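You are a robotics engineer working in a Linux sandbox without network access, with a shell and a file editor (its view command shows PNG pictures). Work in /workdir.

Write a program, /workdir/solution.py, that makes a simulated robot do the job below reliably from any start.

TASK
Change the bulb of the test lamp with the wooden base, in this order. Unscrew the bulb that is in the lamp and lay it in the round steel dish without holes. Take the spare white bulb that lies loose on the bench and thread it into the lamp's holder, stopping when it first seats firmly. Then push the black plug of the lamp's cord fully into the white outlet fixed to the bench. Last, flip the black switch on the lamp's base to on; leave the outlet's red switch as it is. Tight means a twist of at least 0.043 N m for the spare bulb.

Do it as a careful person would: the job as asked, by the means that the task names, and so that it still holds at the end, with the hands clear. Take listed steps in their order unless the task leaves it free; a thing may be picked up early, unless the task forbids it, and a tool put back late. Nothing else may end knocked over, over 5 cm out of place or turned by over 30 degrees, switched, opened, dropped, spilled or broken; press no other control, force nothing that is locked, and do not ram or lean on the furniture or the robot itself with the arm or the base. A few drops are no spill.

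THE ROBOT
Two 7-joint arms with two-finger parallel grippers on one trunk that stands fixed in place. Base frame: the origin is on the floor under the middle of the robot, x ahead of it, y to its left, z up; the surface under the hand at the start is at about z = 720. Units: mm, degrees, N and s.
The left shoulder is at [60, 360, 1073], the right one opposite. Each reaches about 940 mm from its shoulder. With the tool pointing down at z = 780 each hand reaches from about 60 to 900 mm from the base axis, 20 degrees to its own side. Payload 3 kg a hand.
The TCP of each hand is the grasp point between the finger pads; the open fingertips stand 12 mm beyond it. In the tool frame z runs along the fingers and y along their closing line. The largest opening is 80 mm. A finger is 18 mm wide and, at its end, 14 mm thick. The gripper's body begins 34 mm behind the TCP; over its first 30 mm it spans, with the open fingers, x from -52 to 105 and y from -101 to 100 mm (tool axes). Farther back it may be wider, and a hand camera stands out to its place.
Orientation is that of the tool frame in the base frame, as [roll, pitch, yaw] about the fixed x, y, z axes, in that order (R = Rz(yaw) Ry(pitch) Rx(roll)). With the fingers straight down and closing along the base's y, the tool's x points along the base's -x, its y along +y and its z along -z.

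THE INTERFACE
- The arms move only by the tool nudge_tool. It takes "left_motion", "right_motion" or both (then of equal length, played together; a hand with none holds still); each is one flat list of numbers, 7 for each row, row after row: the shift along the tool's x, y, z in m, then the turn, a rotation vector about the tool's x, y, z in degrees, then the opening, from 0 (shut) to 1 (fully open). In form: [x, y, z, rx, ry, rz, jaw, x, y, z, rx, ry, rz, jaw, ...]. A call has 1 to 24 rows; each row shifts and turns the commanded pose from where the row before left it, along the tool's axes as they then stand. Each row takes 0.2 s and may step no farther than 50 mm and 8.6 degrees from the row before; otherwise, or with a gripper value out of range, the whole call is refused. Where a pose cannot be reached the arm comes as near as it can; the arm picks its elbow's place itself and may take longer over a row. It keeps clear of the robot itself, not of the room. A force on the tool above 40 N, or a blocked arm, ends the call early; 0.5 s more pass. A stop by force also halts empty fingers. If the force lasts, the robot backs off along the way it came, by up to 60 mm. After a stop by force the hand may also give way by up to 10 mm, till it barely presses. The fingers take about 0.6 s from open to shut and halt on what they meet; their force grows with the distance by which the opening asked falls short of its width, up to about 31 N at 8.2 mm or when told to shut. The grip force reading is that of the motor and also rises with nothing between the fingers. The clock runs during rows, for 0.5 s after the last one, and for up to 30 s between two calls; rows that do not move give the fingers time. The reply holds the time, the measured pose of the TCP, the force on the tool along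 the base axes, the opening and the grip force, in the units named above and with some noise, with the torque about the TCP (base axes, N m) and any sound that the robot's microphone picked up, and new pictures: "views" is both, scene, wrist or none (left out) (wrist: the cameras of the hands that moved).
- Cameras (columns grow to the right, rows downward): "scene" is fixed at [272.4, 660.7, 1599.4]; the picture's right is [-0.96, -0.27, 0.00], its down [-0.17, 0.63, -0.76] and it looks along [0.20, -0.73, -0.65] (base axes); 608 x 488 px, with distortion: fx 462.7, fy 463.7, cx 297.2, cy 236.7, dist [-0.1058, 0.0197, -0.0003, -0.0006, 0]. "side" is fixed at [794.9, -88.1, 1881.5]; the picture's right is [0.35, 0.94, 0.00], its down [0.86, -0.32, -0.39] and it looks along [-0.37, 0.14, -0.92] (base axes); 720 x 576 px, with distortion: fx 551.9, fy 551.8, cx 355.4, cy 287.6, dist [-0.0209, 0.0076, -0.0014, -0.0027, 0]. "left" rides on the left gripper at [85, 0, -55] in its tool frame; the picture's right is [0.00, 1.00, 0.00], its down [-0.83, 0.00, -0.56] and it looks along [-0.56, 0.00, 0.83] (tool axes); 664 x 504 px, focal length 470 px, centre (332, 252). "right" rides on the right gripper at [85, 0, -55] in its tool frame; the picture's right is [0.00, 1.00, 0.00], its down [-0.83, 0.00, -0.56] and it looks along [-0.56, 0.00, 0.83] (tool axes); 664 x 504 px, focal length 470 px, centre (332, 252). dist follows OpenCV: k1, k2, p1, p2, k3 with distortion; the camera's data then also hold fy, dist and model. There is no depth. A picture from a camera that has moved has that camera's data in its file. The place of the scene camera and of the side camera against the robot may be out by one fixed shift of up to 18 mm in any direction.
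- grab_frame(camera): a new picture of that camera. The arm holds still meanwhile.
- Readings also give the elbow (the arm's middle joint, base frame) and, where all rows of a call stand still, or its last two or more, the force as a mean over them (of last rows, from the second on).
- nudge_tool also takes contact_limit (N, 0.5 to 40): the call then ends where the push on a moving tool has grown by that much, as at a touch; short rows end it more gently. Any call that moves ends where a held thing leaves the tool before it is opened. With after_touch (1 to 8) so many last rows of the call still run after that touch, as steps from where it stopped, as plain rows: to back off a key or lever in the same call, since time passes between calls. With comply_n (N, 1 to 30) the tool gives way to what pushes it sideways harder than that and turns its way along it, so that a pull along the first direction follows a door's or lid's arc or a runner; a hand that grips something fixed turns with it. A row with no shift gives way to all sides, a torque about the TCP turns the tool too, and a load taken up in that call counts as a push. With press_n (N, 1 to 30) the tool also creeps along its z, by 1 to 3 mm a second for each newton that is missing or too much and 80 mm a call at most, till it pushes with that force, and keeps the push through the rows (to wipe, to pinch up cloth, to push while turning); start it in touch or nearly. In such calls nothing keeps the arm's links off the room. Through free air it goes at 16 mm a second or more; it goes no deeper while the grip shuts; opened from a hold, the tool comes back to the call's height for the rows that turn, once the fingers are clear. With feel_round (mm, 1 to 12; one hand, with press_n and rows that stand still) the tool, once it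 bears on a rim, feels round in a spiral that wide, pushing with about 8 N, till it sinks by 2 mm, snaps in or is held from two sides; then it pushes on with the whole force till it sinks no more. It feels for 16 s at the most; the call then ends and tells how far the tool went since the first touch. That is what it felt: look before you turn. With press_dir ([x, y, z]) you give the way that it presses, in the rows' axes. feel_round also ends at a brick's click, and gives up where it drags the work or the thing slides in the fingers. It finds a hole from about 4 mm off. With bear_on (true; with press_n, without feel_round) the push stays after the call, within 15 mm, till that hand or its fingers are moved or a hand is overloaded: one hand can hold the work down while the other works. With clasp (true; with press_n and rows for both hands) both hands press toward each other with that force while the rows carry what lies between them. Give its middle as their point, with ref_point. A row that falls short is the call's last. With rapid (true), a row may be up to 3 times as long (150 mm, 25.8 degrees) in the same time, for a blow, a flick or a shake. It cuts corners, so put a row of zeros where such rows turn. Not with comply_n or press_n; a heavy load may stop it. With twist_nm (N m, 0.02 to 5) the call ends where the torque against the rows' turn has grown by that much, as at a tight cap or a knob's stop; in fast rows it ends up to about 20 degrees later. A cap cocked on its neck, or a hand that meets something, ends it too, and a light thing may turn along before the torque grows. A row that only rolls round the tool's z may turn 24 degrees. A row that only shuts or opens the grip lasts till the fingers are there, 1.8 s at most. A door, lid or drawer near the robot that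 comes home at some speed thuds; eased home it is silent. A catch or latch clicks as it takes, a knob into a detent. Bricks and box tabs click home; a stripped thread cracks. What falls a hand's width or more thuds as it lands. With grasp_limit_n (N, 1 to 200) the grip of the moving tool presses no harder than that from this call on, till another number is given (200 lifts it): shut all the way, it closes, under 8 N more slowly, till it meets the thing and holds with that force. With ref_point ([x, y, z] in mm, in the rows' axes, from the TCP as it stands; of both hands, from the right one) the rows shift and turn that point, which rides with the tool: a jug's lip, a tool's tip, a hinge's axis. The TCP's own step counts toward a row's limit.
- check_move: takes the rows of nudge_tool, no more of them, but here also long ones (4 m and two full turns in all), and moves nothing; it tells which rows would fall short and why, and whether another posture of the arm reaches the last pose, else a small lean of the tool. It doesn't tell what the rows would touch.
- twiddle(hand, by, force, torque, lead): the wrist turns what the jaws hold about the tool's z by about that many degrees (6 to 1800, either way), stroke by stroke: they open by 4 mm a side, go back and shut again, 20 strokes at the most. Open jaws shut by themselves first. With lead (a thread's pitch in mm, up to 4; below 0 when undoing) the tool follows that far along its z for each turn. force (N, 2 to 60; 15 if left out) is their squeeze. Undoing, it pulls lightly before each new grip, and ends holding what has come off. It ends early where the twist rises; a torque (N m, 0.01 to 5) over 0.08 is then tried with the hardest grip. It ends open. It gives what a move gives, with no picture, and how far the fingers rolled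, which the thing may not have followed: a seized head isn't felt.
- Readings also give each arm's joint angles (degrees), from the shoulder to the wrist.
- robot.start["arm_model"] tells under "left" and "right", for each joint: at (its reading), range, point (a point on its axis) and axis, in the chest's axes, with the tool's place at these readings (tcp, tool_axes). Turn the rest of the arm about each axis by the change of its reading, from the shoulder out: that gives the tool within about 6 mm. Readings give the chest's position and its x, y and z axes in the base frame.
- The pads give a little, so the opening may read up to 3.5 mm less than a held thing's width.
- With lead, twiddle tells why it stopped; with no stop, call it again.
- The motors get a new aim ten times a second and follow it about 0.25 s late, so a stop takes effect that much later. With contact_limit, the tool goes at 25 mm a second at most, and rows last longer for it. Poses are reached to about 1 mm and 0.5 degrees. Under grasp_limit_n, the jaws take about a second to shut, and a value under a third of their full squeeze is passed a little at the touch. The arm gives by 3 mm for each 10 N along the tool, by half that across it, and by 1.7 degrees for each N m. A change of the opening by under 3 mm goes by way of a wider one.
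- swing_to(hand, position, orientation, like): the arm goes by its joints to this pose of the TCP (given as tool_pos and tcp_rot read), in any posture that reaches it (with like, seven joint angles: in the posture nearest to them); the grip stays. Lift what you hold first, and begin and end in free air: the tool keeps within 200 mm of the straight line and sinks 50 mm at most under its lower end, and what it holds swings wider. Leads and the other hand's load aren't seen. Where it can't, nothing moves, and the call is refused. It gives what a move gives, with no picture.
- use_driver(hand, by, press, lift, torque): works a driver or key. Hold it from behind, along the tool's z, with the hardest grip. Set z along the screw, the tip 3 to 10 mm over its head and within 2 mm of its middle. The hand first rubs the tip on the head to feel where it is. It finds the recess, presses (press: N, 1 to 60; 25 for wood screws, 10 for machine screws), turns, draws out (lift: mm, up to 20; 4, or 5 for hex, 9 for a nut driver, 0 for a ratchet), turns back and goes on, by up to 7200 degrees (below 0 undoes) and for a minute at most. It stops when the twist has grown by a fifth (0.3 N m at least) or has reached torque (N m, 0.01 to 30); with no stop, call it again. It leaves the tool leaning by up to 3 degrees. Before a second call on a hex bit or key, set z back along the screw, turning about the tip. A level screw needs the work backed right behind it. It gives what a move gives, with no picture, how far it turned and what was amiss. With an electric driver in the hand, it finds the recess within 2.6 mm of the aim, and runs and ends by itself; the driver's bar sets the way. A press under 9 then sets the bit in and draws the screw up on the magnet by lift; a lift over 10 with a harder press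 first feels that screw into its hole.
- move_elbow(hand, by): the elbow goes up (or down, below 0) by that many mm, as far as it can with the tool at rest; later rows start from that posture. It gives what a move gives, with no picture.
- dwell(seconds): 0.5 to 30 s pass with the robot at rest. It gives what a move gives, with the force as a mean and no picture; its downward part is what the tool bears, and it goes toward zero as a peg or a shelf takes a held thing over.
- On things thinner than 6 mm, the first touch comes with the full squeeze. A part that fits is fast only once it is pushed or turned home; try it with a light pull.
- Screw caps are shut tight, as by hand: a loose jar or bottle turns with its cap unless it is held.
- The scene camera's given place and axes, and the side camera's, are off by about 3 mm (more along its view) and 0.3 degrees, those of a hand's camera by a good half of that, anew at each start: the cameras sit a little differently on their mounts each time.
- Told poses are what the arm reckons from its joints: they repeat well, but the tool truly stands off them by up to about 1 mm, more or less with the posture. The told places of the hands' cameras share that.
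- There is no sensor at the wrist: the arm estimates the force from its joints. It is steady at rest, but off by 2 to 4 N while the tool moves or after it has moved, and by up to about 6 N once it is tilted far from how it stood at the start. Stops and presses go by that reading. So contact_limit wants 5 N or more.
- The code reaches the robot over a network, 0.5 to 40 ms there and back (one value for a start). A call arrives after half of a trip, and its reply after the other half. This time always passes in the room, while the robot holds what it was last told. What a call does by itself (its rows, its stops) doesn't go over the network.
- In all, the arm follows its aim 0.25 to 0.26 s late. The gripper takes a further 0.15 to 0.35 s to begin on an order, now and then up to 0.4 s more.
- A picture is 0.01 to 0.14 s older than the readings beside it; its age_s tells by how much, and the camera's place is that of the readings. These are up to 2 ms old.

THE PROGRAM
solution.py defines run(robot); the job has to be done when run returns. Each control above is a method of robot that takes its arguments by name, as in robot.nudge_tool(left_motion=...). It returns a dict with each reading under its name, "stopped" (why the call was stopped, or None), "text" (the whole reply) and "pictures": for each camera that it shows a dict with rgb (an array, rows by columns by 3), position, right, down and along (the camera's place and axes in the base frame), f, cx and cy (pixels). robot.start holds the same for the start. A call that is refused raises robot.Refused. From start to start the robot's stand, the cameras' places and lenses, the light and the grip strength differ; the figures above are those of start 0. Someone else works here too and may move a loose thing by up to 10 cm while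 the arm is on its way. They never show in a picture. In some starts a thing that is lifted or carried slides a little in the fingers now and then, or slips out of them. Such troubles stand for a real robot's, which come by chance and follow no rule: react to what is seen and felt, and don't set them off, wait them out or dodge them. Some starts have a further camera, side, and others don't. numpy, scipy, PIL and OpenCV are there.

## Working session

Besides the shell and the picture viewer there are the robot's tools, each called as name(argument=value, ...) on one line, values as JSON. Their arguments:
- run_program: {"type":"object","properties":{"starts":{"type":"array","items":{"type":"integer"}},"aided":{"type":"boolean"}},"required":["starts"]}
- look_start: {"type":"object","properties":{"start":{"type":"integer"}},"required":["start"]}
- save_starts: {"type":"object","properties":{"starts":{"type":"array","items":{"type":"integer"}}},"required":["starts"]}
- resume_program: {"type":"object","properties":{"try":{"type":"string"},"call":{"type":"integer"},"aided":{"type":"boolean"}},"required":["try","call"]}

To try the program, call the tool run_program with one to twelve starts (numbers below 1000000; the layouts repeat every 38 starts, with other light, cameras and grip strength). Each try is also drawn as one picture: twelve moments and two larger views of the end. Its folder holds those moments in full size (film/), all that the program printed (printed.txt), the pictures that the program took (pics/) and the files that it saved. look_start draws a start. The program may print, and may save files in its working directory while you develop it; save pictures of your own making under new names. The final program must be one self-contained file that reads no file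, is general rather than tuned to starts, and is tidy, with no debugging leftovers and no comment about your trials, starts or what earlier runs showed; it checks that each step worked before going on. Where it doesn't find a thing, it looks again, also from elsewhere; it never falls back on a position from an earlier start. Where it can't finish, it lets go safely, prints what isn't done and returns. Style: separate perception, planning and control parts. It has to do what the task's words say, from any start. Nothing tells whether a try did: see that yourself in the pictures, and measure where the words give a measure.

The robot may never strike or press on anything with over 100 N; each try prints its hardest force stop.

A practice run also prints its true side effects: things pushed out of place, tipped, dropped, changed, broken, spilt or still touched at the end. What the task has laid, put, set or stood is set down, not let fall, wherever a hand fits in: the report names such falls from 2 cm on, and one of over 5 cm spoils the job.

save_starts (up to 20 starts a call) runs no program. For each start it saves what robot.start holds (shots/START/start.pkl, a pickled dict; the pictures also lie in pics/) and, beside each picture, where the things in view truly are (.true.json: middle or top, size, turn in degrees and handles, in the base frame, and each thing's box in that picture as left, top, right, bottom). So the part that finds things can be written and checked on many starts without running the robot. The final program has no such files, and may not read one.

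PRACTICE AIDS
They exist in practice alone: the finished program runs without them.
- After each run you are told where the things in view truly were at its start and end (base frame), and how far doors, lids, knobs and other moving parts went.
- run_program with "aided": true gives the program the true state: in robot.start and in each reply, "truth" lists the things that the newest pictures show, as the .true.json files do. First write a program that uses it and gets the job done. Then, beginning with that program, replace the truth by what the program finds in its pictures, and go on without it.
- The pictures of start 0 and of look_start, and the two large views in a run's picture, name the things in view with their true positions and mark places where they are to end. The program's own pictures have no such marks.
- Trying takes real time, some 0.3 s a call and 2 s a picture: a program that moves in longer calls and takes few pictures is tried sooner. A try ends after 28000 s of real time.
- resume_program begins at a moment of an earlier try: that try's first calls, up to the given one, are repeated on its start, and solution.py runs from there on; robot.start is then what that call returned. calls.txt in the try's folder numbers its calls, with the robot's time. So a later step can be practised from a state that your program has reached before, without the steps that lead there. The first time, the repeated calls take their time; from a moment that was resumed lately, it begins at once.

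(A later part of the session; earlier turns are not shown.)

run_program(starts=[5,7,8,9,10,11,12,13,14,15,16,17], aided=true)

```text
start 5: the program ran to its end; ended at 191 s after 137 calls; force stops 0; side effects: none; picture: runs/013_start5/film.png
truly, at the start (base frame, mm): test lamp middle [695.0, -180.0, 751.0], turned -90.0 degrees; lamp bulb middle [700.0, -180.0, 812.0], turned -90.0 degrees; parts dish top [480.0, 140.0, 734.0], turned -90.0 degrees; black lamp plug middle [535.0, -109.0, 727.0], turned -150.0 degrees; bench outlet middle [907.0, -31.0, 927.0], turned -90.0 degrees; lamp switch middle [656.0, -180.0, 755.0], turned to -12.0 degrees (shut -12.0, open 12.0)
truly, at the end (base frame, mm): test lamp middle [698.0, -179.0, 751.0], turned -97.0 degrees; lamp bulb middle [476.0, 148.0, 758.0], turned 132.0 degrees; parts dish top [480.0, 140.0, 734.0], turned -90.0 degrees; black lamp plug middle [620.0, 1.0, 766.0], turned -90.0 degrees; bench outlet middle [907.0, -31.0, 927.0], turned -90.0 degrees; lamp switch middle [661.0, -175.0, 755.0], turned to 12.0 degrees (shut -12.0, open 12.0)
truly, parts that move: lamp switch turns from -12 (shut) to 12 (open) degrees: -12 at the start, -12 to 12 on the way, 12 at the end; outlet switch turns from -12 (shut) to 12 (open) degrees: 12 at the start, 12 to 12 on the way, 12 at the end; kitchen scale tare button slides from 0 (shut) to 2 (open) mm: -0 at the start, -0 to -0 on the way, -0 at the end; black-plug drawer slides from 0 (shut) to 117 (open) mm: 0 at the start, 0 to 0 on the way, 0 at the end; blue-plug drawer slides from 0 (shut) to 117 (open) mm: 0 at the start, 0 to 0 on the way, 0 at the end; grey-plug drawer slides from 0 (shut) to 117 (open) mm: 0 at the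 start, 0 to 0 on the way, 0 at the end; passed-goods drawer slides from 0 (shut) to 117 (open) mm: 0 at the start, 0 to 0 on the way, 0 at the end; green-plug drawer slides from 0 (shut) to 117 (open) mm: 0 at the start, 0 to 0 on the way, 0 at the end

start 7: the program ran to its end; ended at 194 s after 155 calls; force stops 0; side effects: none; picture: runs/013_start7/film.png
truly, at the start (base frame, mm): test lamp middle [695.0, -230.0, 751.0], turned -90.0 degrees; lamp bulb middle [700.0, -230.0, 812.0], turned -90.0 degrees; parts dish top [480.0, 90.0, 734.0], turned -90.0 degrees; black lamp plug middle [535.0, -159.0, 727.0], turned -150.0 degrees; bench outlet middle [907.0, -81.0, 927.0], turned -90.0 degrees; lamp switch middle [656.0, -230.0, 755.0], turned to -12.0 degrees (shut -12.0, open 12.0)
truly, at the end (base frame, mm): test lamp middle [696.0, -230.0, 751.0], turned -90.0 degrees; lamp bulb middle [478.0, 98.0, 758.0], turned 130.0 degrees; parts dish top [480.0, 90.0, 734.0], turned -90.0 degrees; black lamp plug middle [620.0, -50.0, 766.0], turned -90.0 degrees; bench outlet middle [907.0, -81.0, 927.0], turned -90.0 degrees; lamp switch middle [658.0, -230.0, 755.0], turned to 12.0 degrees (shut -12.0, open 12.0)
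truly, parts that move: lamp switch turns from -12 (shut) to 12 (open) degrees: -12 at the start, -12 to 12 on the way, 12 at the end; outlet switch turns from -12 (shut) to 12 (open) degrees: 12 at the start, 12 to 12 on the way, 12 at the end; kitchen scale tare button slides from 0 (shut) to 2 (open) mm: -0 at the start, -0 to -0 on the way, -0 at the end; black-plug drawer slides from 0 (shut) to 117 (open) mm: 0 at the start, 0 to 0 on the way, 0 at the end; blue-plug drawer slides from 0 (shut) to 117 (open) mm: 0 at the start, 0 to 0 on the way, 0 at the end; grey-plug drawer slides from 0 (shut) to 117 (open) mm: 0 at the start, 0 to 0 on the way, 0 at the end; passed-goods drawer slides from 0 (shut) to 117 (open) mm: 0 at the start, 0 to 0 on the way, 0 at the end; green-plug drawer slides from 0 (shut) to 117 (open) mm: 0 at the start, 0 to 0 on the way, 0 at the end

start 8: the program ran to its end; ended at 182 s after 137 calls; force stops 0; side effects: none; picture: runs/013_start8/film.png
truly, at the start (base frame, mm): test lamp middle [695.0, -180.0, 751.0], turned -90.0 degrees; lamp bulb middle [700.0, -180.0, 812.0], turned -90.0 degrees; parts dish top [480.0, 140.0, 734.0], turned -90.0 degrees; black lamp plug middle [535.0, -109.0, 727.0], turned -150.0 degrees; bench outlet middle [907.0, -31.0, 927.0], turned -90.0 degrees; lamp switch middle [656.0, -180.0, 755.0], turned to -12.0 degrees (shut -12.0, open 12.0)
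truly, at the end (base frame, mm): test lamp middle [704.0, -181.0, 751.0], turned -107.0 degrees; lamp bulb middle [479.0, 148.0, 758.0], turned 130.0 degrees; parts dish top [480.0, 140.0, 734.0], turned -90.0 degrees; black lamp plug middle [620.0, 0.0, 766.0], turned -90.0 degrees; bench outlet middle [907.0, -31.0, 927.0], turned -90.0 degrees; lamp switch middle [668.0, -170.0, 755.0], turned to 12.0 degrees (shut -12.0, open 12.0)
truly, parts that move: lamp switch turns from -12 (shut) to 12 (open) degrees: -12 at the start, -12 to 12 on the way, 12 at the end; outlet switch turns from -12 (shut) to 12 (open) degrees: 12 at the start, 12 to 12 on the way, 12 at the end; kitchen scale tare button slides from 0 (shut) to 2 (open) mm: -0 at the start, -0 to -0 on the way, -0 at the end; black-plug drawer slides from 0 (shut) to 117 (open) mm: 0 at the start, 0 to 0 on the way, 0 at the end; blue-plug drawer slides from 0 (shut) to 117 (open) mm: 0 at the start, 0 to 0 on the way, 0 at the end; grey-plug drawer slides from 0 (shut) to 117 (open) mm: 0 at the start, 0 to 0 on the way, 0 at the end; passed-goods drawer slides from 0 (shut) to 117 (open) mm: 0 at the start, 0 to 0 on the way, 0 at the end; green-plug drawer slides from 0 (shut) to 117 (open) mm: 0 at the start, 0 to 0 on the way, 0 at the end

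start 9: the program ran to its end; ended at 166 s after 127 calls; force stops 0; side effects: none; picture: runs/013_start9/film.png
truly, at the start (base frame, mm): test lamp middle [695.0, -130.0, 751.0], turned -90.0 degrees; lamp bulb middle [700.0, -130.0, 812.0], turned -90.0 degrees; parts dish top [480.0, 190.0, 734.0], turned -90.0 degrees; black lamp plug middle [535.0, -59.0, 727.0], turned -150.0 degrees; bench outlet middle [907.0, 19.0, 927.0], turned -90.0 degrees; lamp switch middle [656.0, -130.0, 755.0], turned to -12.0 degrees (shut -12.0, open 12.0)
truly, at the end (base frame, mm): test lamp middle [707.0, -129.0, 751.0], turned -93.0 degrees; lamp bulb middle [478.0, 197.0, 758.0], turned 130.0 degrees; parts dish top [480.0, 190.0, 734.0], turned -90.0 degrees; black lamp plug middle [620.0, 50.0, 766.0], turned -90.0 degrees; bench outlet middle [907.0, 19.0, 927.0], turned -90.0 degrees; lamp switch middle [669.0, -127.0, 755.0], turned to 12.0 degrees (shut -12.0, open 12.0)
truly, parts that move: lamp switch turns from -12 (shut) to 12 (open) degrees: -12 at the start, -12 to 12 on the way, 12 at the end; outlet switch turns from -12 (shut) to 12 (open) degrees: 12 at the start, 12 to 12 on the way, 12 at the end; kitchen scale tare button slides from 0 (shut) to 2 (open) mm: -0 at the start, -0 to -0 on the way, -0 at the end; black-plug drawer slides from 0 (shut) to 117 (open) mm: 0 at the start, 0 to 0 on the way, 0 at the end; blue-plug drawer slides from 0 (shut) to 117 (open) mm: 0 at the start, 0 to 0 on the way, 0 at the end; grey-plug drawer slides from 0 (shut) to 117 (open) mm: 0 at the start, 0 to 0 on the way, 0 at the end; passed-goods drawer slides from 0 (shut) to 117 (open) mm: 0 at the start, 0 to 0 on the way, 0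 at the end; green-plug drawer slides from 0 (shut) to 117 (open) mm: 0 at the start, 0 to 0 on the way, 0 at the end

start 10: the program ran to its end; ended at 209 s after 157 calls; force stops 0; side effects: none; picture: runs/013_start10/film.png
truly, at the start (base frame, mm): test lamp middle [695.0, -230.0, 751.0], turned -90.0 degrees; lamp bulb middle [700.0, -230.0, 812.0], turned -90.0 degrees; parts dish top [480.0, 90.0, 734.0], turned -90.0 degrees; black lamp plug middle [535.0, -159.0, 727.0], turned -150.0 degrees; bench outlet middle [907.0, -81.0, 927.0], turned -90.0 degrees; lamp switch middle [656.0, -230.0, 755.0], turned to -12.0 degrees (shut -12.0, open 12.0)
truly, at the end (base frame, mm): test lamp middle [695.0, -231.0, 751.0], turned -91.0 degrees; lamp bulb middle [478.0, 79.0, 758.0], turned -131.0 degrees; parts dish top [480.0, 90.0, 734.0], turned -90.0 degrees; black lamp plug middle [620.0, -50.0, 766.0], turned -90.0 degrees; bench outlet middle [907.0, -81.0, 927.0], turned -90.0 degrees; lamp switch middle [658.0, -231.0, 755.0], turned to 12.0 degrees (shut -12.0, open 12.0)
truly, parts that move: lamp switch turns from -12 (shut) to 12 (open) degrees: -12 at the start, -12 to 12 on the way, 12 at the end; outlet switch turns from -12 (shut) to 12 (open) degrees: 12 at the start, 12 to 12 on the way, 12 at the end; kitchen scale tare button slides from 0 (shut) to 2 (open) mm: -0 at the start, -0 to -0 on the way, -0 at the end; black-plug drawer slides from 0 (shut) to 117 (open) mm: 0 at the start, 0 to 0 on the way, 0 at the end; blue-plug drawer slides from 0 (shut) to 117 (open) mm: 0 at the start, 0 to 0 on the way, 0 at the end; grey-plug drawer slides from 0 (shut) to 117 (open) mm: 0 at the start, 0 to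 0 on the way, 0 at the end; passed-goods drawer slides from 0 (shut) to 117 (open) mm: 0 at the start, 0 to 0 on the way, 0 at the end; green-plug drawer slides from 0 (shut) to 117 (open) mm: 0 at the start, 0 to 0 on the way, 0 at the end

start 11: the program ran to its end; ended at 191 s after 141 calls; force stops 0; side effects: none; picture: runs/013_start11/film.png
truly, at the start (base frame, mm): test lamp middle [695.0, -180.0, 751.0], turned -90.0 degrees; lamp bulb middle [700.0, -180.0, 812.0], turned -90.0 degrees; parts dish top [480.0, 140.0, 734.0], turned -90.0 degrees; black lamp plug middle [535.0, -109.0, 727.0], turned -150.0 degrees; bench outlet middle [907.0, -31.0, 927.0], turned -90.0 degrees; lamp switch middle [656.0, -180.0, 755.0], turned to -12.0 degrees (shut -12.0, open 12.0)
truly, at the end (base frame, mm): test lamp middle [695.0, -179.0, 751.0], turned -99.0 degrees; lamp bulb middle [479.0, 148.0, 758.0], turned 130.0 degrees; parts dish top [480.0, 140.0, 734.0], turned -90.0 degrees; black lamp plug middle [619.0, 0.0, 783.0], turned -90.0 degrees; bench outlet middle [907.0, -31.0, 927.0], turned -90.0 degrees; lamp switch middle [658.0, -173.0, 755.0], turned to 12.0 degrees (shut -12.0, open 12.0)
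truly, parts that move: lamp switch turns from -12 (shut) to 12 (open) degrees: -12 at the start, -12 to 12 on the way, 12 at the end; outlet switch turns from -12 (shut) to 12 (open) degrees: 12 at the start, 12 to 12 on the way, 12 at the end; kitchen scale tare button slides from 0 (shut) to 2 (open) mm: -0 at the start, -0 to -0 on the way, -0 at the end; black-plug drawer slides from 0 (shut) to 117 (open) mm: 0 at the start, 0 to 0 on the way, 0 at the end; blue-plug drawer slides from 0 (shut) to 117 (open) mm: 0 at the start, 0 to 0 on the way, 0 at the end; grey-plug drawer slides from 0 (shut) to 117 (open) mm: 0 at the start, 0 to 0 on the way, 0 at the end; passed-goods drawer slides from 0 (shut) to 117 (open) mm: 0 at the start, 0 to 0 on the way, 0 at the end; green-plug drawer slides from 0 (shut) to 117 (open) mm: 0 at the start, 0 to 0 on the way, 0 at the end

start 12: the program ran to its end; ended at 166 s after 125 calls; force stops 0; side effects: none; picture: runs/013_start12/film.png
truly, at the start (base frame, mm): test lamp middle [695.0, -130.0, 751.0], turned -90.0 degrees; lamp bulb middle [700.0, -130.0, 812.0], turned -90.0 degrees; parts dish top [480.0, 190.0, 734.0], turned -90.0 degrees; black lamp plug middle [535.0, -59.0, 727.0], turned -150.0 degrees; bench outlet middle [907.0, 19.0, 927.0], turned -90.0 degrees; lamp switch middle [656.0, -130.0, 755.0], turned to -12.0 degrees (shut -12.0, open 12.0)
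truly, at the end (base frame, mm): test lamp middle [700.0, -129.0, 751.0], turned -91.0 degrees; lamp bulb middle [479.0, 199.0, 758.0], turned 130.0 degrees; parts dish top [480.0, 190.0, 734.0], turned -90.0 degrees; black lamp plug middle [620.0, 51.0, 766.0], turned -90.0 degrees; bench outlet middle [907.0, 19.0, 927.0], turned -90.0 degrees; lamp switch middle [662.0, -128.0, 755.0], turned to 12.0 degrees (shut -12.0, open 12.0)
truly, parts that move: lamp switch turns from -12 (shut) to 12 (open) degrees: -12 at the start, -12 to 12 on the way, 12 at the end; outlet switch turns from -12 (shut) to 12 (open) degrees: 12 at the start, 12 to 12 on the way, 12 at the end; kitchen scale tare button slides from 0 (shut) to 2 (open) mm: -0 at the start, -0 to -0 on the way, -0 at the end; black-plug drawer slides from 0 (shut) to 117 (open) mm: 0 at the start, 0 to 0 on the way, 0 at the end; blue-plug drawer slides from 0 (shut) to 117 (open) mm: 0 at the start, 0 to 0 on the way, 0 at the end; grey-plug drawer slides from 0 (shut) to 117 (open) mm: 0 at the start, 0 to 0 on the way, 0 at the end; passed-goods drawer slides from 0 (shut) to 117 (open) mm: 0 at the start, 0 to 0 on the way, 0 at the end; green-plug drawer slides from 0 (shut) to 117 (open) mm: 0 at the start, 0 to 0 on the way, 0 at the end

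start 13: the program ran to its end; ended at 201 s after 145 calls; force stops 0; side effects: none; picture: runs/013_start13/film.png
truly, at the start (base frame, mm): test lamp middle [695.0, -230.0, 751.0], turned -90.0 degrees; lamp bulb middle [700.0, -230.0, 812.0], turned -90.0 degrees; parts dish top [480.0, 90.0, 734.0], turned -90.0 degrees; black lamp plug middle [535.0, -159.0, 727.0], turned -150.0 degrees; bench outlet middle [907.0, -81.0, 927.0], turned -90.0 degrees; lamp switch middle [656.0, -230.0, 755.0], turned to -12.0 degrees (shut -12.0, open 12.0)
truly, at the end (base frame, mm): test lamp middle [695.0, -226.0, 751.0], turned -95.0 degrees; lamp bulb middle [478.0, 98.0, 758.0], turned 130.0 degrees; parts dish top [480.0, 90.0, 734.0], turned -90.0 degrees; black lamp plug middle [620.0, -49.0, 766.0], turned -90.0 degrees; bench outlet middle [907.0, -81.0, 927.0], turned -90.0 degrees; lamp switch middle [658.0, -223.0, 755.0], turned to 12.0 degrees (shut -12.0, open 12.0)
truly, parts that move: lamp switch turns from -12 (shut) to 12 (open) degrees: -12 at the start, -12 to 12 on the way, 12 at the end; outlet switch turns from -12 (shut) to 12 (open) degrees: 12 at the start, 12 to 12 on the way, 12 at the end; kitchen scale tare button slides from 0 (shut) to 2 (open) mm: -0 at the start, -0 to -0 on the way, -0 at the end; black-plug drawer slides from 0 (shut) to 117 (open) mm: 0 at the start, 0 to 0 on the way, 0 at the end; blue-plug drawer slides from 0 (shut) to 117 (open) mm: 0 at the start, 0 to 0 on the way, 0 at the end; grey-plug drawer slides from 0 (shut) to 117 (open) mm: 0 at the start, 0 to 0 on the way, 0 at the end; passed-goods drawer slides from 0 (shut) to 117 (open) mm: 0 at the start, 0 to 0 on the way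, 0 at the end; green-plug drawer slides from 0 (shut) to 117 (open) mm: 0 at the start, 0 to 0 on the way, 0 at the end

start 14: the program ran to its end; ended at 212 s after 155 calls; force stops 0; side effects: none; picture: runs/013_start14/film.png
truly, at the start (base frame, mm): test lamp middle [695.0, -180.0, 751.0], turned -90.0 degrees; lamp bulb middle [700.0, -180.0, 812.0], turned -90.0 degrees; parts dish top [480.0, 140.0, 734.0], turned -90.0 degrees; black lamp plug middle [535.0, -109.0, 727.0], turned -150.0 degrees; bench outlet middle [907.0, -31.0, 927.0], turned -90.0 degrees; lamp switch middle [656.0, -180.0, 755.0], turned to -12.0 degrees (shut -12.0, open 12.0)
truly, at the end (base frame, mm): test lamp middle [698.0, -179.0, 751.0], turned -88.0 degrees; lamp bulb middle [480.0, 149.0, 758.0], turned 131.0 degrees; parts dish top [480.0, 140.0, 734.0], turned -90.0 degrees; black lamp plug middle [620.0, 0.0, 766.0], turned -90.0 degrees; bench outlet middle [907.0, -31.0, 927.0], turned -90.0 degrees; lamp switch middle [661.0, -180.0, 755.0], turned to 12.0 degrees (shut -12.0, open 12.0)
truly, parts that move: lamp switch turns from -12 (shut) to 12 (open) degrees: -12 at the start, -12 to 12 on the way, 12 at the end; outlet switch turns from -12 (shut) to 12 (open) degrees: 12 at the start, 12 to 12 on the way, 12 at the end; kitchen scale tare button slides from 0 (shut) to 2 (open) mm: -0 at the start, -0 to -0 on the way, -0 at the end; black-plug drawer slides from 0 (shut) to 117 (open) mm: 0 at the start, 0 to 0 on the way, 0 at the end; blue-plug drawer slides from 0 (shut) to 117 (open) mm: 0 at the start, 0 to 0 on the way, 0 at the end; grey-plug drawer slides from 0 (shut) to 117 (open) mm: 0 at the start, 0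 to 0 on the way, 0 at the end; passed-goods drawer slides from 0 (shut) to 117 (open) mm: 0 at the start, 0 to 0 on the way, 0 at the end; green-plug drawer slides from 0 (shut) to 117 (open) mm: 0 at the start, 0 to 0 on the way, 0 at the end

start 15: the program ran to its end; ended at 199 s after 143 calls; force stops 0; side effects: none; picture: runs/013_start15/film.png
truly, at the start (base frame, mm): test lamp middle [695.0, -130.0, 751.0], turned -90.0 degrees; lamp bulb middle [700.0, -130.0, 812.0], turned -90.0 degrees; parts dish top [480.0, 190.0, 734.0], turned -90.0 degrees; black lamp plug middle [535.0, -59.0, 727.0], turned -150.0 degrees; bench outlet middle [907.0, 19.0, 927.0], turned -90.0 degrees; lamp switch middle [656.0, -130.0, 755.0], turned to -12.0 degrees (shut -12.0, open 12.0)
truly, at the end (base frame, mm): test lamp middle [692.0, -130.0, 751.0], turned -92.0 degrees; lamp bulb middle [480.0, 199.0, 758.0], turned 130.0 degrees; parts dish top [480.0, 190.0, 734.0], turned -90.0 degrees; black lamp plug middle [620.0, 50.0, 766.0], turned -90.0 degrees; bench outlet middle [907.0, 19.0, 927.0], turned -90.0 degrees; lamp switch middle [654.0, -129.0, 755.0], turned to 12.0 degrees (shut -12.0, open 12.0)
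truly, parts that move: lamp switch turns from -12 (shut) to 12 (open) degrees: -12 at the start, -12 to 12 on the way, 12 at the end; outlet switch turns from -12 (shut) to 12 (open) degrees: 12 at the start, 12 to 12 on the way, 12 at the end; kitchen scale tare button slides from 0 (shut) to 2 (open) mm: -0 at the start, -0 to -0 on the way, -0 at the end; black-plug drawer slides from 0 (shut) to 117 (open) mm: 0 at the start, 0 to 0 on the way, 0 at the end; blue-plug drawer slides from 0 (shut) to 117 (open) mm: 0 at the start, 0 to 0 on the way, 0 at the end; grey-plug drawer slides from 0 (shut) to 117 (open) mm: 0 at the start, 0 to 0 on the way, 0 at the end; passed-goods drawer slides from 0 (shut) to 117 (open) mm: 0 at the start, 0 to 0 on the way, 0 at the end; green-plug drawer slides from 0 (shut) to 117 (open) mm: 0 at the start, 0 to 0 on the way, 0 at the end

start 16: the program ran to its end; ended at 186 s after 139 calls; force stops 0; side effects: none; picture: runs/013_start16/film.png
truly, at the start (base frame, mm): test lamp middle [695.0, -230.0, 751.0], turned -90.0 degrees; lamp bulb middle [700.0, -230.0, 812.0], turned -90.0 degrees; parts dish top [480.0, 90.0, 734.0], turned -90.0 degrees; black lamp plug middle [535.0, -159.0, 727.0], turned -150.0 degrees; bench outlet middle [907.0, -81.0, 927.0], turned -90.0 degrees; lamp switch middle [656.0, -230.0, 755.0], turned to -12.0 degrees (shut -12.0, open 12.0)
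truly, at the end (base frame, mm): test lamp middle [711.0, -234.0, 751.0], turned -90.0 degrees; lamp bulb middle [477.0, 114.0, 758.0], turned 113.0 degrees; parts dish top [480.0, 90.0, 734.0], turned -90.0 degrees; black lamp plug middle [620.0, -50.0, 766.0], turned -90.0 degrees; bench outlet middle [907.0, -81.0, 927.0], turned -90.0 degrees; lamp switch middle [673.0, -234.0, 755.0], turned to 12.0 degrees (shut -12.0, open 12.0)
truly, parts that move: lamp switch turns from -12 (shut) to 12 (open) degrees: -12 at the start, -12 to 12 on the way, 12 at the end; outlet switch turns from -12 (shut) to 12 (open) degrees: 12 at the start, 12 to 12 on the way, 12 at the end; kitchen scale tare button slides from 0 (shut) to 2 (open) mm: -0 at the start, -0 to -0 on the way, -0 at the end; black-plug drawer slides from 0 (shut) to 117 (open) mm: 0 at the start, 0 to 0 on the way, 0 at the end; blue-plug drawer slides from 0 (shut) to 117 (open) mm: 0 at the start, 0 to 0 on the way, 0 at the end; grey-plug drawer slides from 0 (shut) to 117 (open) mm: 0 at the start, 0 to 0 on the way, 0 at the end; passed-goods drawer slides from 0 (shut) to 117 (open) mm: 0 at the start, 0 to 0 on the way, 0 at the end; green-plug drawer slides from 0 (shut) to 117 (open) mm: 0 at the start, 0 to 0 on the way, 0 at the end

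start 17: the program ran to its end; ended at 194 s after 137 calls; force stops 0; side effects: none; picture: runs/013_start17/film.png
truly, at the start (base frame, mm): test lamp middle [695.0, -180.0, 751.0], turned -90.0 degrees; lamp bulb middle [700.0, -180.0, 812.0], turned -90.0 degrees; parts dish top [480.0, 140.0, 734.0], turned -90.0 degrees; black lamp plug middle [535.0, -109.0, 727.0], turned -150.0 degrees; bench outlet middle [907.0, -31.0, 927.0], turned -90.0 degrees; lamp switch middle [656.0, -180.0, 755.0], turned to -12.0 degrees (shut -12.0, open 12.0)
truly, at the end (base frame, mm): test lamp middle [696.0, -178.0, 751.0], turned -98.0 degrees; lamp bulb middle [477.0, 149.0, 758.0], turned 131.0 degrees; parts dish top [480.0, 140.0, 734.0], turned -90.0 degrees; black lamp plug middle [620.0, 1.0, 766.0], turned -90.0 degrees; bench outlet middle [907.0, -31.0, 927.0], turned -90.0 degrees; lamp switch middle [659.0, -173.0, 755.0], turned to 12.0 degrees (shut -12.0, open 12.0)
truly, parts that move: lamp switch turns from -12 (shut) to 12 (open) degrees: -12 at the start, -12 to 12 on the way, 12 at the end; outlet switch turns from -12 (shut) to 12 (open) degrees: 12 at the start, 12 to 12 on the way, 12 at the end; kitchen scale tare button slides from 0 (shut) to 2 (open) mm: -0 at the start, -0 to -0 on the way, -0 at the end; black-plug drawer slides from 0 (shut) to 117 (open) mm: 0 at the start, 0 to 0 on the way, 0 at the end; blue-plug drawer slides from 0 (shut) to 117 (open) mm: 0 at the start, 0 to 0 on the way, 0 at the end; grey-plug drawer slides from 0 (shut) to 117 (open) mm: 0 at the start, 0 to 0 on the way, 0 at the end; passed-goods drawer slides from 0 (shut) to 117 (open) mm: 0 at the start, 0 to 0 on the way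, 0 at the end; green-plug drawer slides from 0 (shut) to 117 (open) mm: 0 at the start, 0 to 0 on the way, 0 at the end
```

```bash
cd /workdir && ls && ls dev runs && cat dev/lib0.py && cat dev/rough.py
```

```text
dev
pics
runs
shots
solution.py
start0
dev:
lib0.py
mont.py
ortho.py
relang.py
rough.py

runs:
003_start0
004_start0
005_start0
006_start0
007_start0
008_start0
009_start0
010_start0
011_start1
011_start2
012_start1
012_start2
012_start3
012_start4
012_start5
012_start6
013_start10
013_start11
013_start12
013_start13
013_start14
013_start15
013_start16
013_start17
013_start5
013_start7
013_start8
013_start9
import numpy as np, cv2, pickle
from scipy.spatial.transform import Rotation as Rot
DOWN=np.diag([-1.,1.,-1.])
def Rz(a): return Rot.from_euler('z',a,degrees=True).as_matrix()
def Ry(a): return Rot.from_euler('y',a,degrees=True).as_matrix()
def Rx(a): return Rot.from_euler('x',a,degrees=True).as_matrix()
def ori(yaw=0,pitch=0,roll=0): return Rz(yaw)@DOWN@Ry(pitch)@Rx(roll)
CAMP=np.array([85.,0,-55]); CAMA=np.array([-0.5625,0,0.8268])
class Arm:
    verbose=1
    def __init__(s,robot,h):
        s.r=robot; s.h=h; s.last=robot.start; s.jaw=min(1,robot.start[h+'_finger_gap']/80)
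    @property
    def p(s): return np.array(s.last[s.h+'_tool_pos'],float)
    @property
    def R(s): return Rot.from_euler('xyz',s.last[s.h+'_tcp_rot'],degrees=True).as_matrix()
    def show(s,tag=''):
        l=s.last;h=s.h
        extra=[x for x in l['text'].split('\n') if not x.startswith(('left_','right_','chest','clock','stopped')) and 'joints allow' not in x]
        if s.verbose or l['stopped'] or extra: print(tag,h[0],l['clock'],l[h+'_tool_pos'],l[h+'_tcp_rot'],'F',l[h+'_ft_force'],'T',l[h+'_torque'],'g',l[h+'_finger_gap'],l[h+'_grip_force'],np.round(l[h+'_joint angles']).astype(int) if s.verbose>1 else '',(l['stopped'] or '')[:110],extra or '')
    def rows(s,rows,**k):
        s.last=s.r.nudge_tool(**{s.h+'_motion':[float(x) for r in rows for x in r]},**k); return s.last
    def move(s,p,R=None,jaw=None,step=40,turn=8,**k):
        if jaw is not None: s.jaw=jaw
        p=np.array(p,float); p0,R0=s.p,s.R
        if R is None: R=R0
        rv=Rot.from_matrix(R0.T@R).as_rotvec(degrees=True)
        n=int(max(1,np.ceil(np.linalg.norm(p-p0)/step),np.ceil(np.linalg.norm(rv)/turn)))
        rows=[]
        for i in range(n):
            Ri=R0@Rot.from_rotvec(rv*i/n,degrees=True).as_matrix()
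            rows.append([*(Ri.T@(p-p0)/n/1000),*(rv/n),s.jaw])
        for i in range(0,n,24):
            s.rows(rows[i:i+24],**k)
            if s.last['stopped']: break
        s.show('move err %s %.1f'%(np.round(s.p-p,1),np.degrees(Rot.from_matrix(s.R.T@R).magnitude())))
        return s.last
    def grip(s,jaw,n=1,**k):
        s.jaw=jaw; s.rows([[0]*6+[jaw]]*n,**k); s.show('grip')
    def call(s,name,**k):
        s.last=getattr(s.r,name)(**k); s.show(name); return s.last
    def look(s,target,dist,R,name=None):
        p=np.array(target)-R@(CAMA*dist+CAMP)
        s.move(p,R); return s.snap(name)
    def snap(s,name=None,cam=None):
        r=s.r.grab_frame(camera=cam or s.h)
        if name: pickle.dump(r,open(name+'.pkl','wb'))
        return r
def tr(r,*names):
    for t in r.get('truth',[]):
        if any(n in t['name'] for n in names): print('   TRUTH',*[v for k,v in t.items() if k not in('box','size')])
def T(r,name): return [t for t in r['truth'] if t['name']==name][0]
def holder(r):
    t=T(r,'test lamp'); y=np.radians(t['yaw']+90); return np.array(t['centre'][:2])+5*np.array([np.cos(y),np.sin(y)])
import numpy as np, cv2, pickle
from scipy.spatial.transform import Rotation as Rot
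DOWN=np.diag([-1.,1.,-1.])
def Rz(a): return Rot.from_euler('z',a,degrees=True).as_matrix()
def Ry(a): return Rot.from_euler('y',a,degrees=True).as_matrix()
def Rx(a): return Rot.from_euler('x',a,degrees=True).as_matrix()
def ori(yaw=0,pitch=0,roll=0): return Rz(yaw)@DOWN@Ry(pitch)@Rx(roll)
CAMP=np.array([85.,0,-55]); CAMA=np.array([-0.5625,0,0.8268])
class Arm:
    verbose=1
    def __init__(s,robot,h):
        s.r=robot; s.h=h; s.last=robot.start; s.jaw=min(1,robot.start[h+'_finger_gap']/80)
    @property
    def p(s): return np.array(s.last[s.h+'_tool_pos'],float)
    @property
    def R(s): return Rot.from_euler('xyz',s.last[s.h+'_tcp_rot'],degrees=True).as_matrix()
    def show(s,tag=''):
        l=s.last;h=s.h
        extra=[x for x in l['text'].split('\n') if not x.startswith(('left_','right_','chest','clock','stopped')) and 'joints allow' not in x]
        if s.verbose or l['stopped'] or extra: print(tag,h[0],l['clock'],l[h+'_tool_pos'],l[h+'_tcp_rot'],'F',l[h+'_ft_force'],'T',l[h+'_torque'],'g',l[h+'_finger_gap'],l[h+'_grip_force'],np.round(l[h+'_joint angles']).astype(int) if s.verbose>1 else '',(l['stopped'] or '')[:110],extra or '')
    def rows(s,rows,**k):
        s.last=s.r.nudge_tool(**{s.h+'_motion':[float(x) for r in rows for x in r]},**k); return s.last
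    def move(s,p,R=None,jaw=None,step=40,turn=8,**k):
        if jaw is not None: s.jaw=jaw
        p=np.array(p,float); p0,R0=s.p,s.R
        if R is None: R=R0
        rv=Rot.from_matrix(R0.T@R).as_rotvec(degrees=True)
        n=int(max(1,np.ceil(np.linalg.norm(p-p0)/step),np.ceil(np.linalg.norm(rv)/turn)))
        rows=[]
        for i in range(n):
            Ri=R0@Rot.from_rotvec(rv*i/n,degrees=True).as_matrix()
            rows.append([*(Ri.T@(p-p0)/n/1000),*(rv/n),s.jaw])
        for i in range(0,n,24):
            s.rows(rows[i:i+24],**k)
            if s.last['stopped']: break
        s.show('move err %s %.1f'%(np.round(s.p-p,1),np.degrees(Rot.from_matrix(s.R.T@R).magnitude())))
        return s.last
    def grip(s,jaw,n=1,**k):
        s.jaw=jaw; s.rows([[0]*6+[jaw]]*n,**k); s.show('grip')
    def call(s,name,**k):
        s.last=getattr(s.r,name)(**k); s.show(name); return s.last
    def look(s,target,dist,R,name=None):
        p=np.array(target)-R@(CAMA*dist+CAMP)
        s.move(p,R); return s.snap(name)
    def snap(s,name=None,cam=None):
        r=s.r.grab_frame(camera=cam or s.h)
        if name: pickle.dump(r,open(name+'.pkl','wb'))
        return r
def tr(r,*names):
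    for t in r.get('truth',[]):
        if any(n in t['name'] for n in names): print('   TRUTH',*[v for k,v in t.items() if k not in('box','size')])
def T(r,name): return [t for t in r['truth'] if t['name']==name][0]
def holder(r):
    t=T(r,'test lamp'); y=np.radians(t['yaw']+90); return np.array(t['centre'][:2])+5*np.array([np.cos(y),np.sin(y)])
K={}
def see(a,name):
    r=a.snap(); 
    pickle.dump(dict(r,read={k:v for k,v in a.last.items() if k!='pictures'}),open(name+'.pkl','wb'))
    for t in r['truth']:
        n=t['name']
        if n=='steel parts dish': continue
        if n=='parts dish': n='steel parts dish'; t=dict(t,centre=t['top'])
        if n in('test lamp','lamp bulb','spare bulb','steel parts dish','black lamp plug','insulating tape roll','outlet switch','lamp switch'):
            if n not in K or np.abs(np.array(t['centre'])-K[n]['centre']).max()>1.5 or abs(t.get('yaw',0)-K[n].get('yaw',0))>2 or t.get('now')!=K[n].get('now'):
                print('  ',name,a.last['clock'],n,t['centre'],t.get('yaw',t.get('now')),t.get('tilt'),'| tcp',a.p,a.last['right_finger_gap'])
            K[n]=t
    return r
def hold():
    t=K['test lamp']; y=np.radians(t['yaw']+90); return np.array(t['centre'][:2])+5*np.array([np.cos(y),np.sin(y)])
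def C(n): return np.array(K[n]['centre'])
def run(robot):
    import sys; sys.stdout=open('log.txt','w',buffering=1)
    a=Arm(robot,'right'); b=Arm(robot,'left'); a.verbose=b.verbose=0
    b.move([380,420,1300],ori(0))
    a.move([510,-100,1230],ori(0,30)); see(a,'over')
    h=hold(); a.move([*h,930],ori(0,10)); see(a,'lamp0')
    for i in range(3):
        h=C('lamp bulb')[:2]
        if i==0: a.move([*h,890],ori(-35)); see(a,'lamp1'); h=C('lamp bulb')[:2];  a.move([*h,890],ori(-35))
        a.move([*h,833+2*i],ori(-35),step=15); see(a,'un%d'%i)
        a.grip(0,grasp_limit_n=18)
        a.rows([[0]*7]*3+[[0,0,0,0,0,-14,0]]*15,press_n=4); a.show('unscrew'); see(a,'un%db'%i)
        a.grip(1)
        a.rows([[0,0,0,0,0,21,1]]*(10 if i<2 else 8))
    h=hold(); R=ori(0,-45)
    a.move([*h,839],ori(0)); a.move(np.array([*h,836])-3*R[:,2],R); see(a,'regrasp'); a.grip(0)
    a.move(a.p+[0,0,40],step=10); see(a,'oldup')
    R=ori(0,25); d=C('steel parts dish')
    a.move([d[0]+18,d[1],870],R); see(a,'dish0'); d=C('steel parts dish')
    a.move([d[0]+18,d[1],820],R); see(a,'dish1'); d=C('steel parts dish')
    a.move([d[0]+18,d[1],785],R,step=10)
    a.move([d[0]+18,d[1],758],R,step=2,contact_limit=5); see(a,'dish2')
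    a.grip(0.88); a.move(a.p+[0,0,120],step=20); see(a,'dish3')
    s=C('spare bulb'); a.move([s[0],s[1],900],ori(45),jaw=1); see(a,'spare0')
    s=C('spare bulb'); a.move([s[0],s[1],850],ori(45),jaw=1); see(a,'spare1')
    s=C('spare bulb'); a.move([s[0],s[1],850],ori(45)); a.move([s[0],s[1],791],ori(45),step=15); see(a,'spare2')
    a.grip(0,grasp_limit_n=25)
    a.move([s[0],s[1],890],ori(45),step=20); see(a,'spare3')
    a.move([*hold(),895],ori(45)); see(a,'hold0')
    a.move([*hold(),875],ori(45)); see(a,'hold1')
    ok=False
    if a.last['right_finger_gap']>50:
      for k in range(3):
        off=a.p[:2]-C('spare bulb')[:2]
        a.move([*(hold()+off),860],ori(45),step=5); a.move([*(hold()+off),856],ori(45)); see(a,'hold2_%d'%k)
        a.move(a.p-[0,0,24],step=1.5,contact_limit=5); see(a,'hold3_%d'%k)
        if C('spare bulb')[2]>822:
            a.rows([[0]*7]*2+[[0,0,0,0,0,-10,0]]*6+[[0,0,0,0,0,10,0]]*6+[[0]*7]*4,press_n=3); a.show('twist'); see(a,'hold4_%d'%k)
        if C('spare bulb')[2]<826: ok=True; break
        a.move(a.p+[0,0,8]); see(a,'hold5_%d'%k)
    if ok:
      for i in range(8):
        a.grip(1); s=C('spare bulb')
        a.move([s[0],s[1],s[2]+21],ori(110),turn=8); see(a,'in%d'%i); y0=K['test lamp']['yaw']
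        a.grip(0,grasp_limit_n=18)
        a.rows([[0]*7]*3+[[0,0,0,0,0,6,0]]*20,press_n=5,twist_nm=0.15); a.show('screw'); see(a,'in%db'%i)
        if abs(K['test lamp']['yaw']-y0)>=2: break
    a.grip(1); a.move(a.p+[0,0,100]); see(a,'lamp2')
    o=C('outlet switch')+[-1,52,0]
    a.move([o[0]-5,o[1],900],ori(0,5)); a.move([o[0]-5,o[1],830],ori(0,5)); see(a,'outlet')
    p=C('black lamp plug')
    a.move([p[0],p[1],900],ori(0,15)); see(a,'plug0')
    p=C('black lamp plug'); ang=K['black lamp plug']['yaw']+270
    d=np.array([np.cos(np.radians(ang)),np.sin(np.radians(ang)),0])
    g=np.array([p[0],p[1],736.5])-6.5*d; R=ori(ang-180,45)
    a.move(g+[0,0,130],R,jaw=0.7); see(a,'plug1')
    a.move(g+[0,0,40],R,step=15,contact_limit=8); see(a,'plug2')
    a.move(g,R,step=3,contact_limit=6)
    a.grip(0,grasp_limit_n=200); see(a,'plug3')
    a.move(g+[0,0,90],R,step=15); see(a,'plug4')
    R=ori(0,-45)
    a.move([o[0]-8,o[1],830],R,turn=6); see(a,'plug5')
    if a.last['right_finger_gap']>15:
        a.move([o[0]-8,o[1],805],R,step=10); see(a,'plug6')
        c=C('black lamp plug')
        a.move(a.p+[o[0]-c[0],o[1]-c[1],788-c[2]],step=3); see(a,'plug7')
        a.move(a.p+[0,0,-26],step=1.5,contact_limit=12); see(a,'plug8')
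        a.verbose=1
        if C('black lamp plug')[2]<778:
            a.rows([[0]*7]*10,press_n=28,press_dir=[.707,0,.707]); a.show('press'); see(a,'plug9'); print(K['black lamp plug'])
    a.verbose=0
    a.grip(0.55); a.move(a.p-40*a.R[:,2],step=10); see(a,'plug10'); print(K['black lamp plug'])
    a.move(a.p+[-40,0,80])
    y=K['test lamp']['yaw']+90; R=ori(y,-40); u=Rz(y)
    t=np.array([*hold(),758])+u@[-37,0,0]-R@[9,47,12]
    a.move(t+u@[-60,0,70],R,jaw=1); see(a,'sw0')
    a.move(t+u@[-15,0,15],R,step=15); a.move(t+u@[0,0,6],R,step=5,contact_limit=6); see(a,'sw1')
    a.verbose=1
    a.move(t+[0,0,-10],R,step=1,contact_limit=9); see(a,'sw2')
    a.move(t+u@[-10,0,15],R,step=8);a.move(t+u@[-60,0,70],R,jaw=1); see(a,'sw3')
    a.move([510,-100,1230],ori(0,30)); see(a,'over_end')
```

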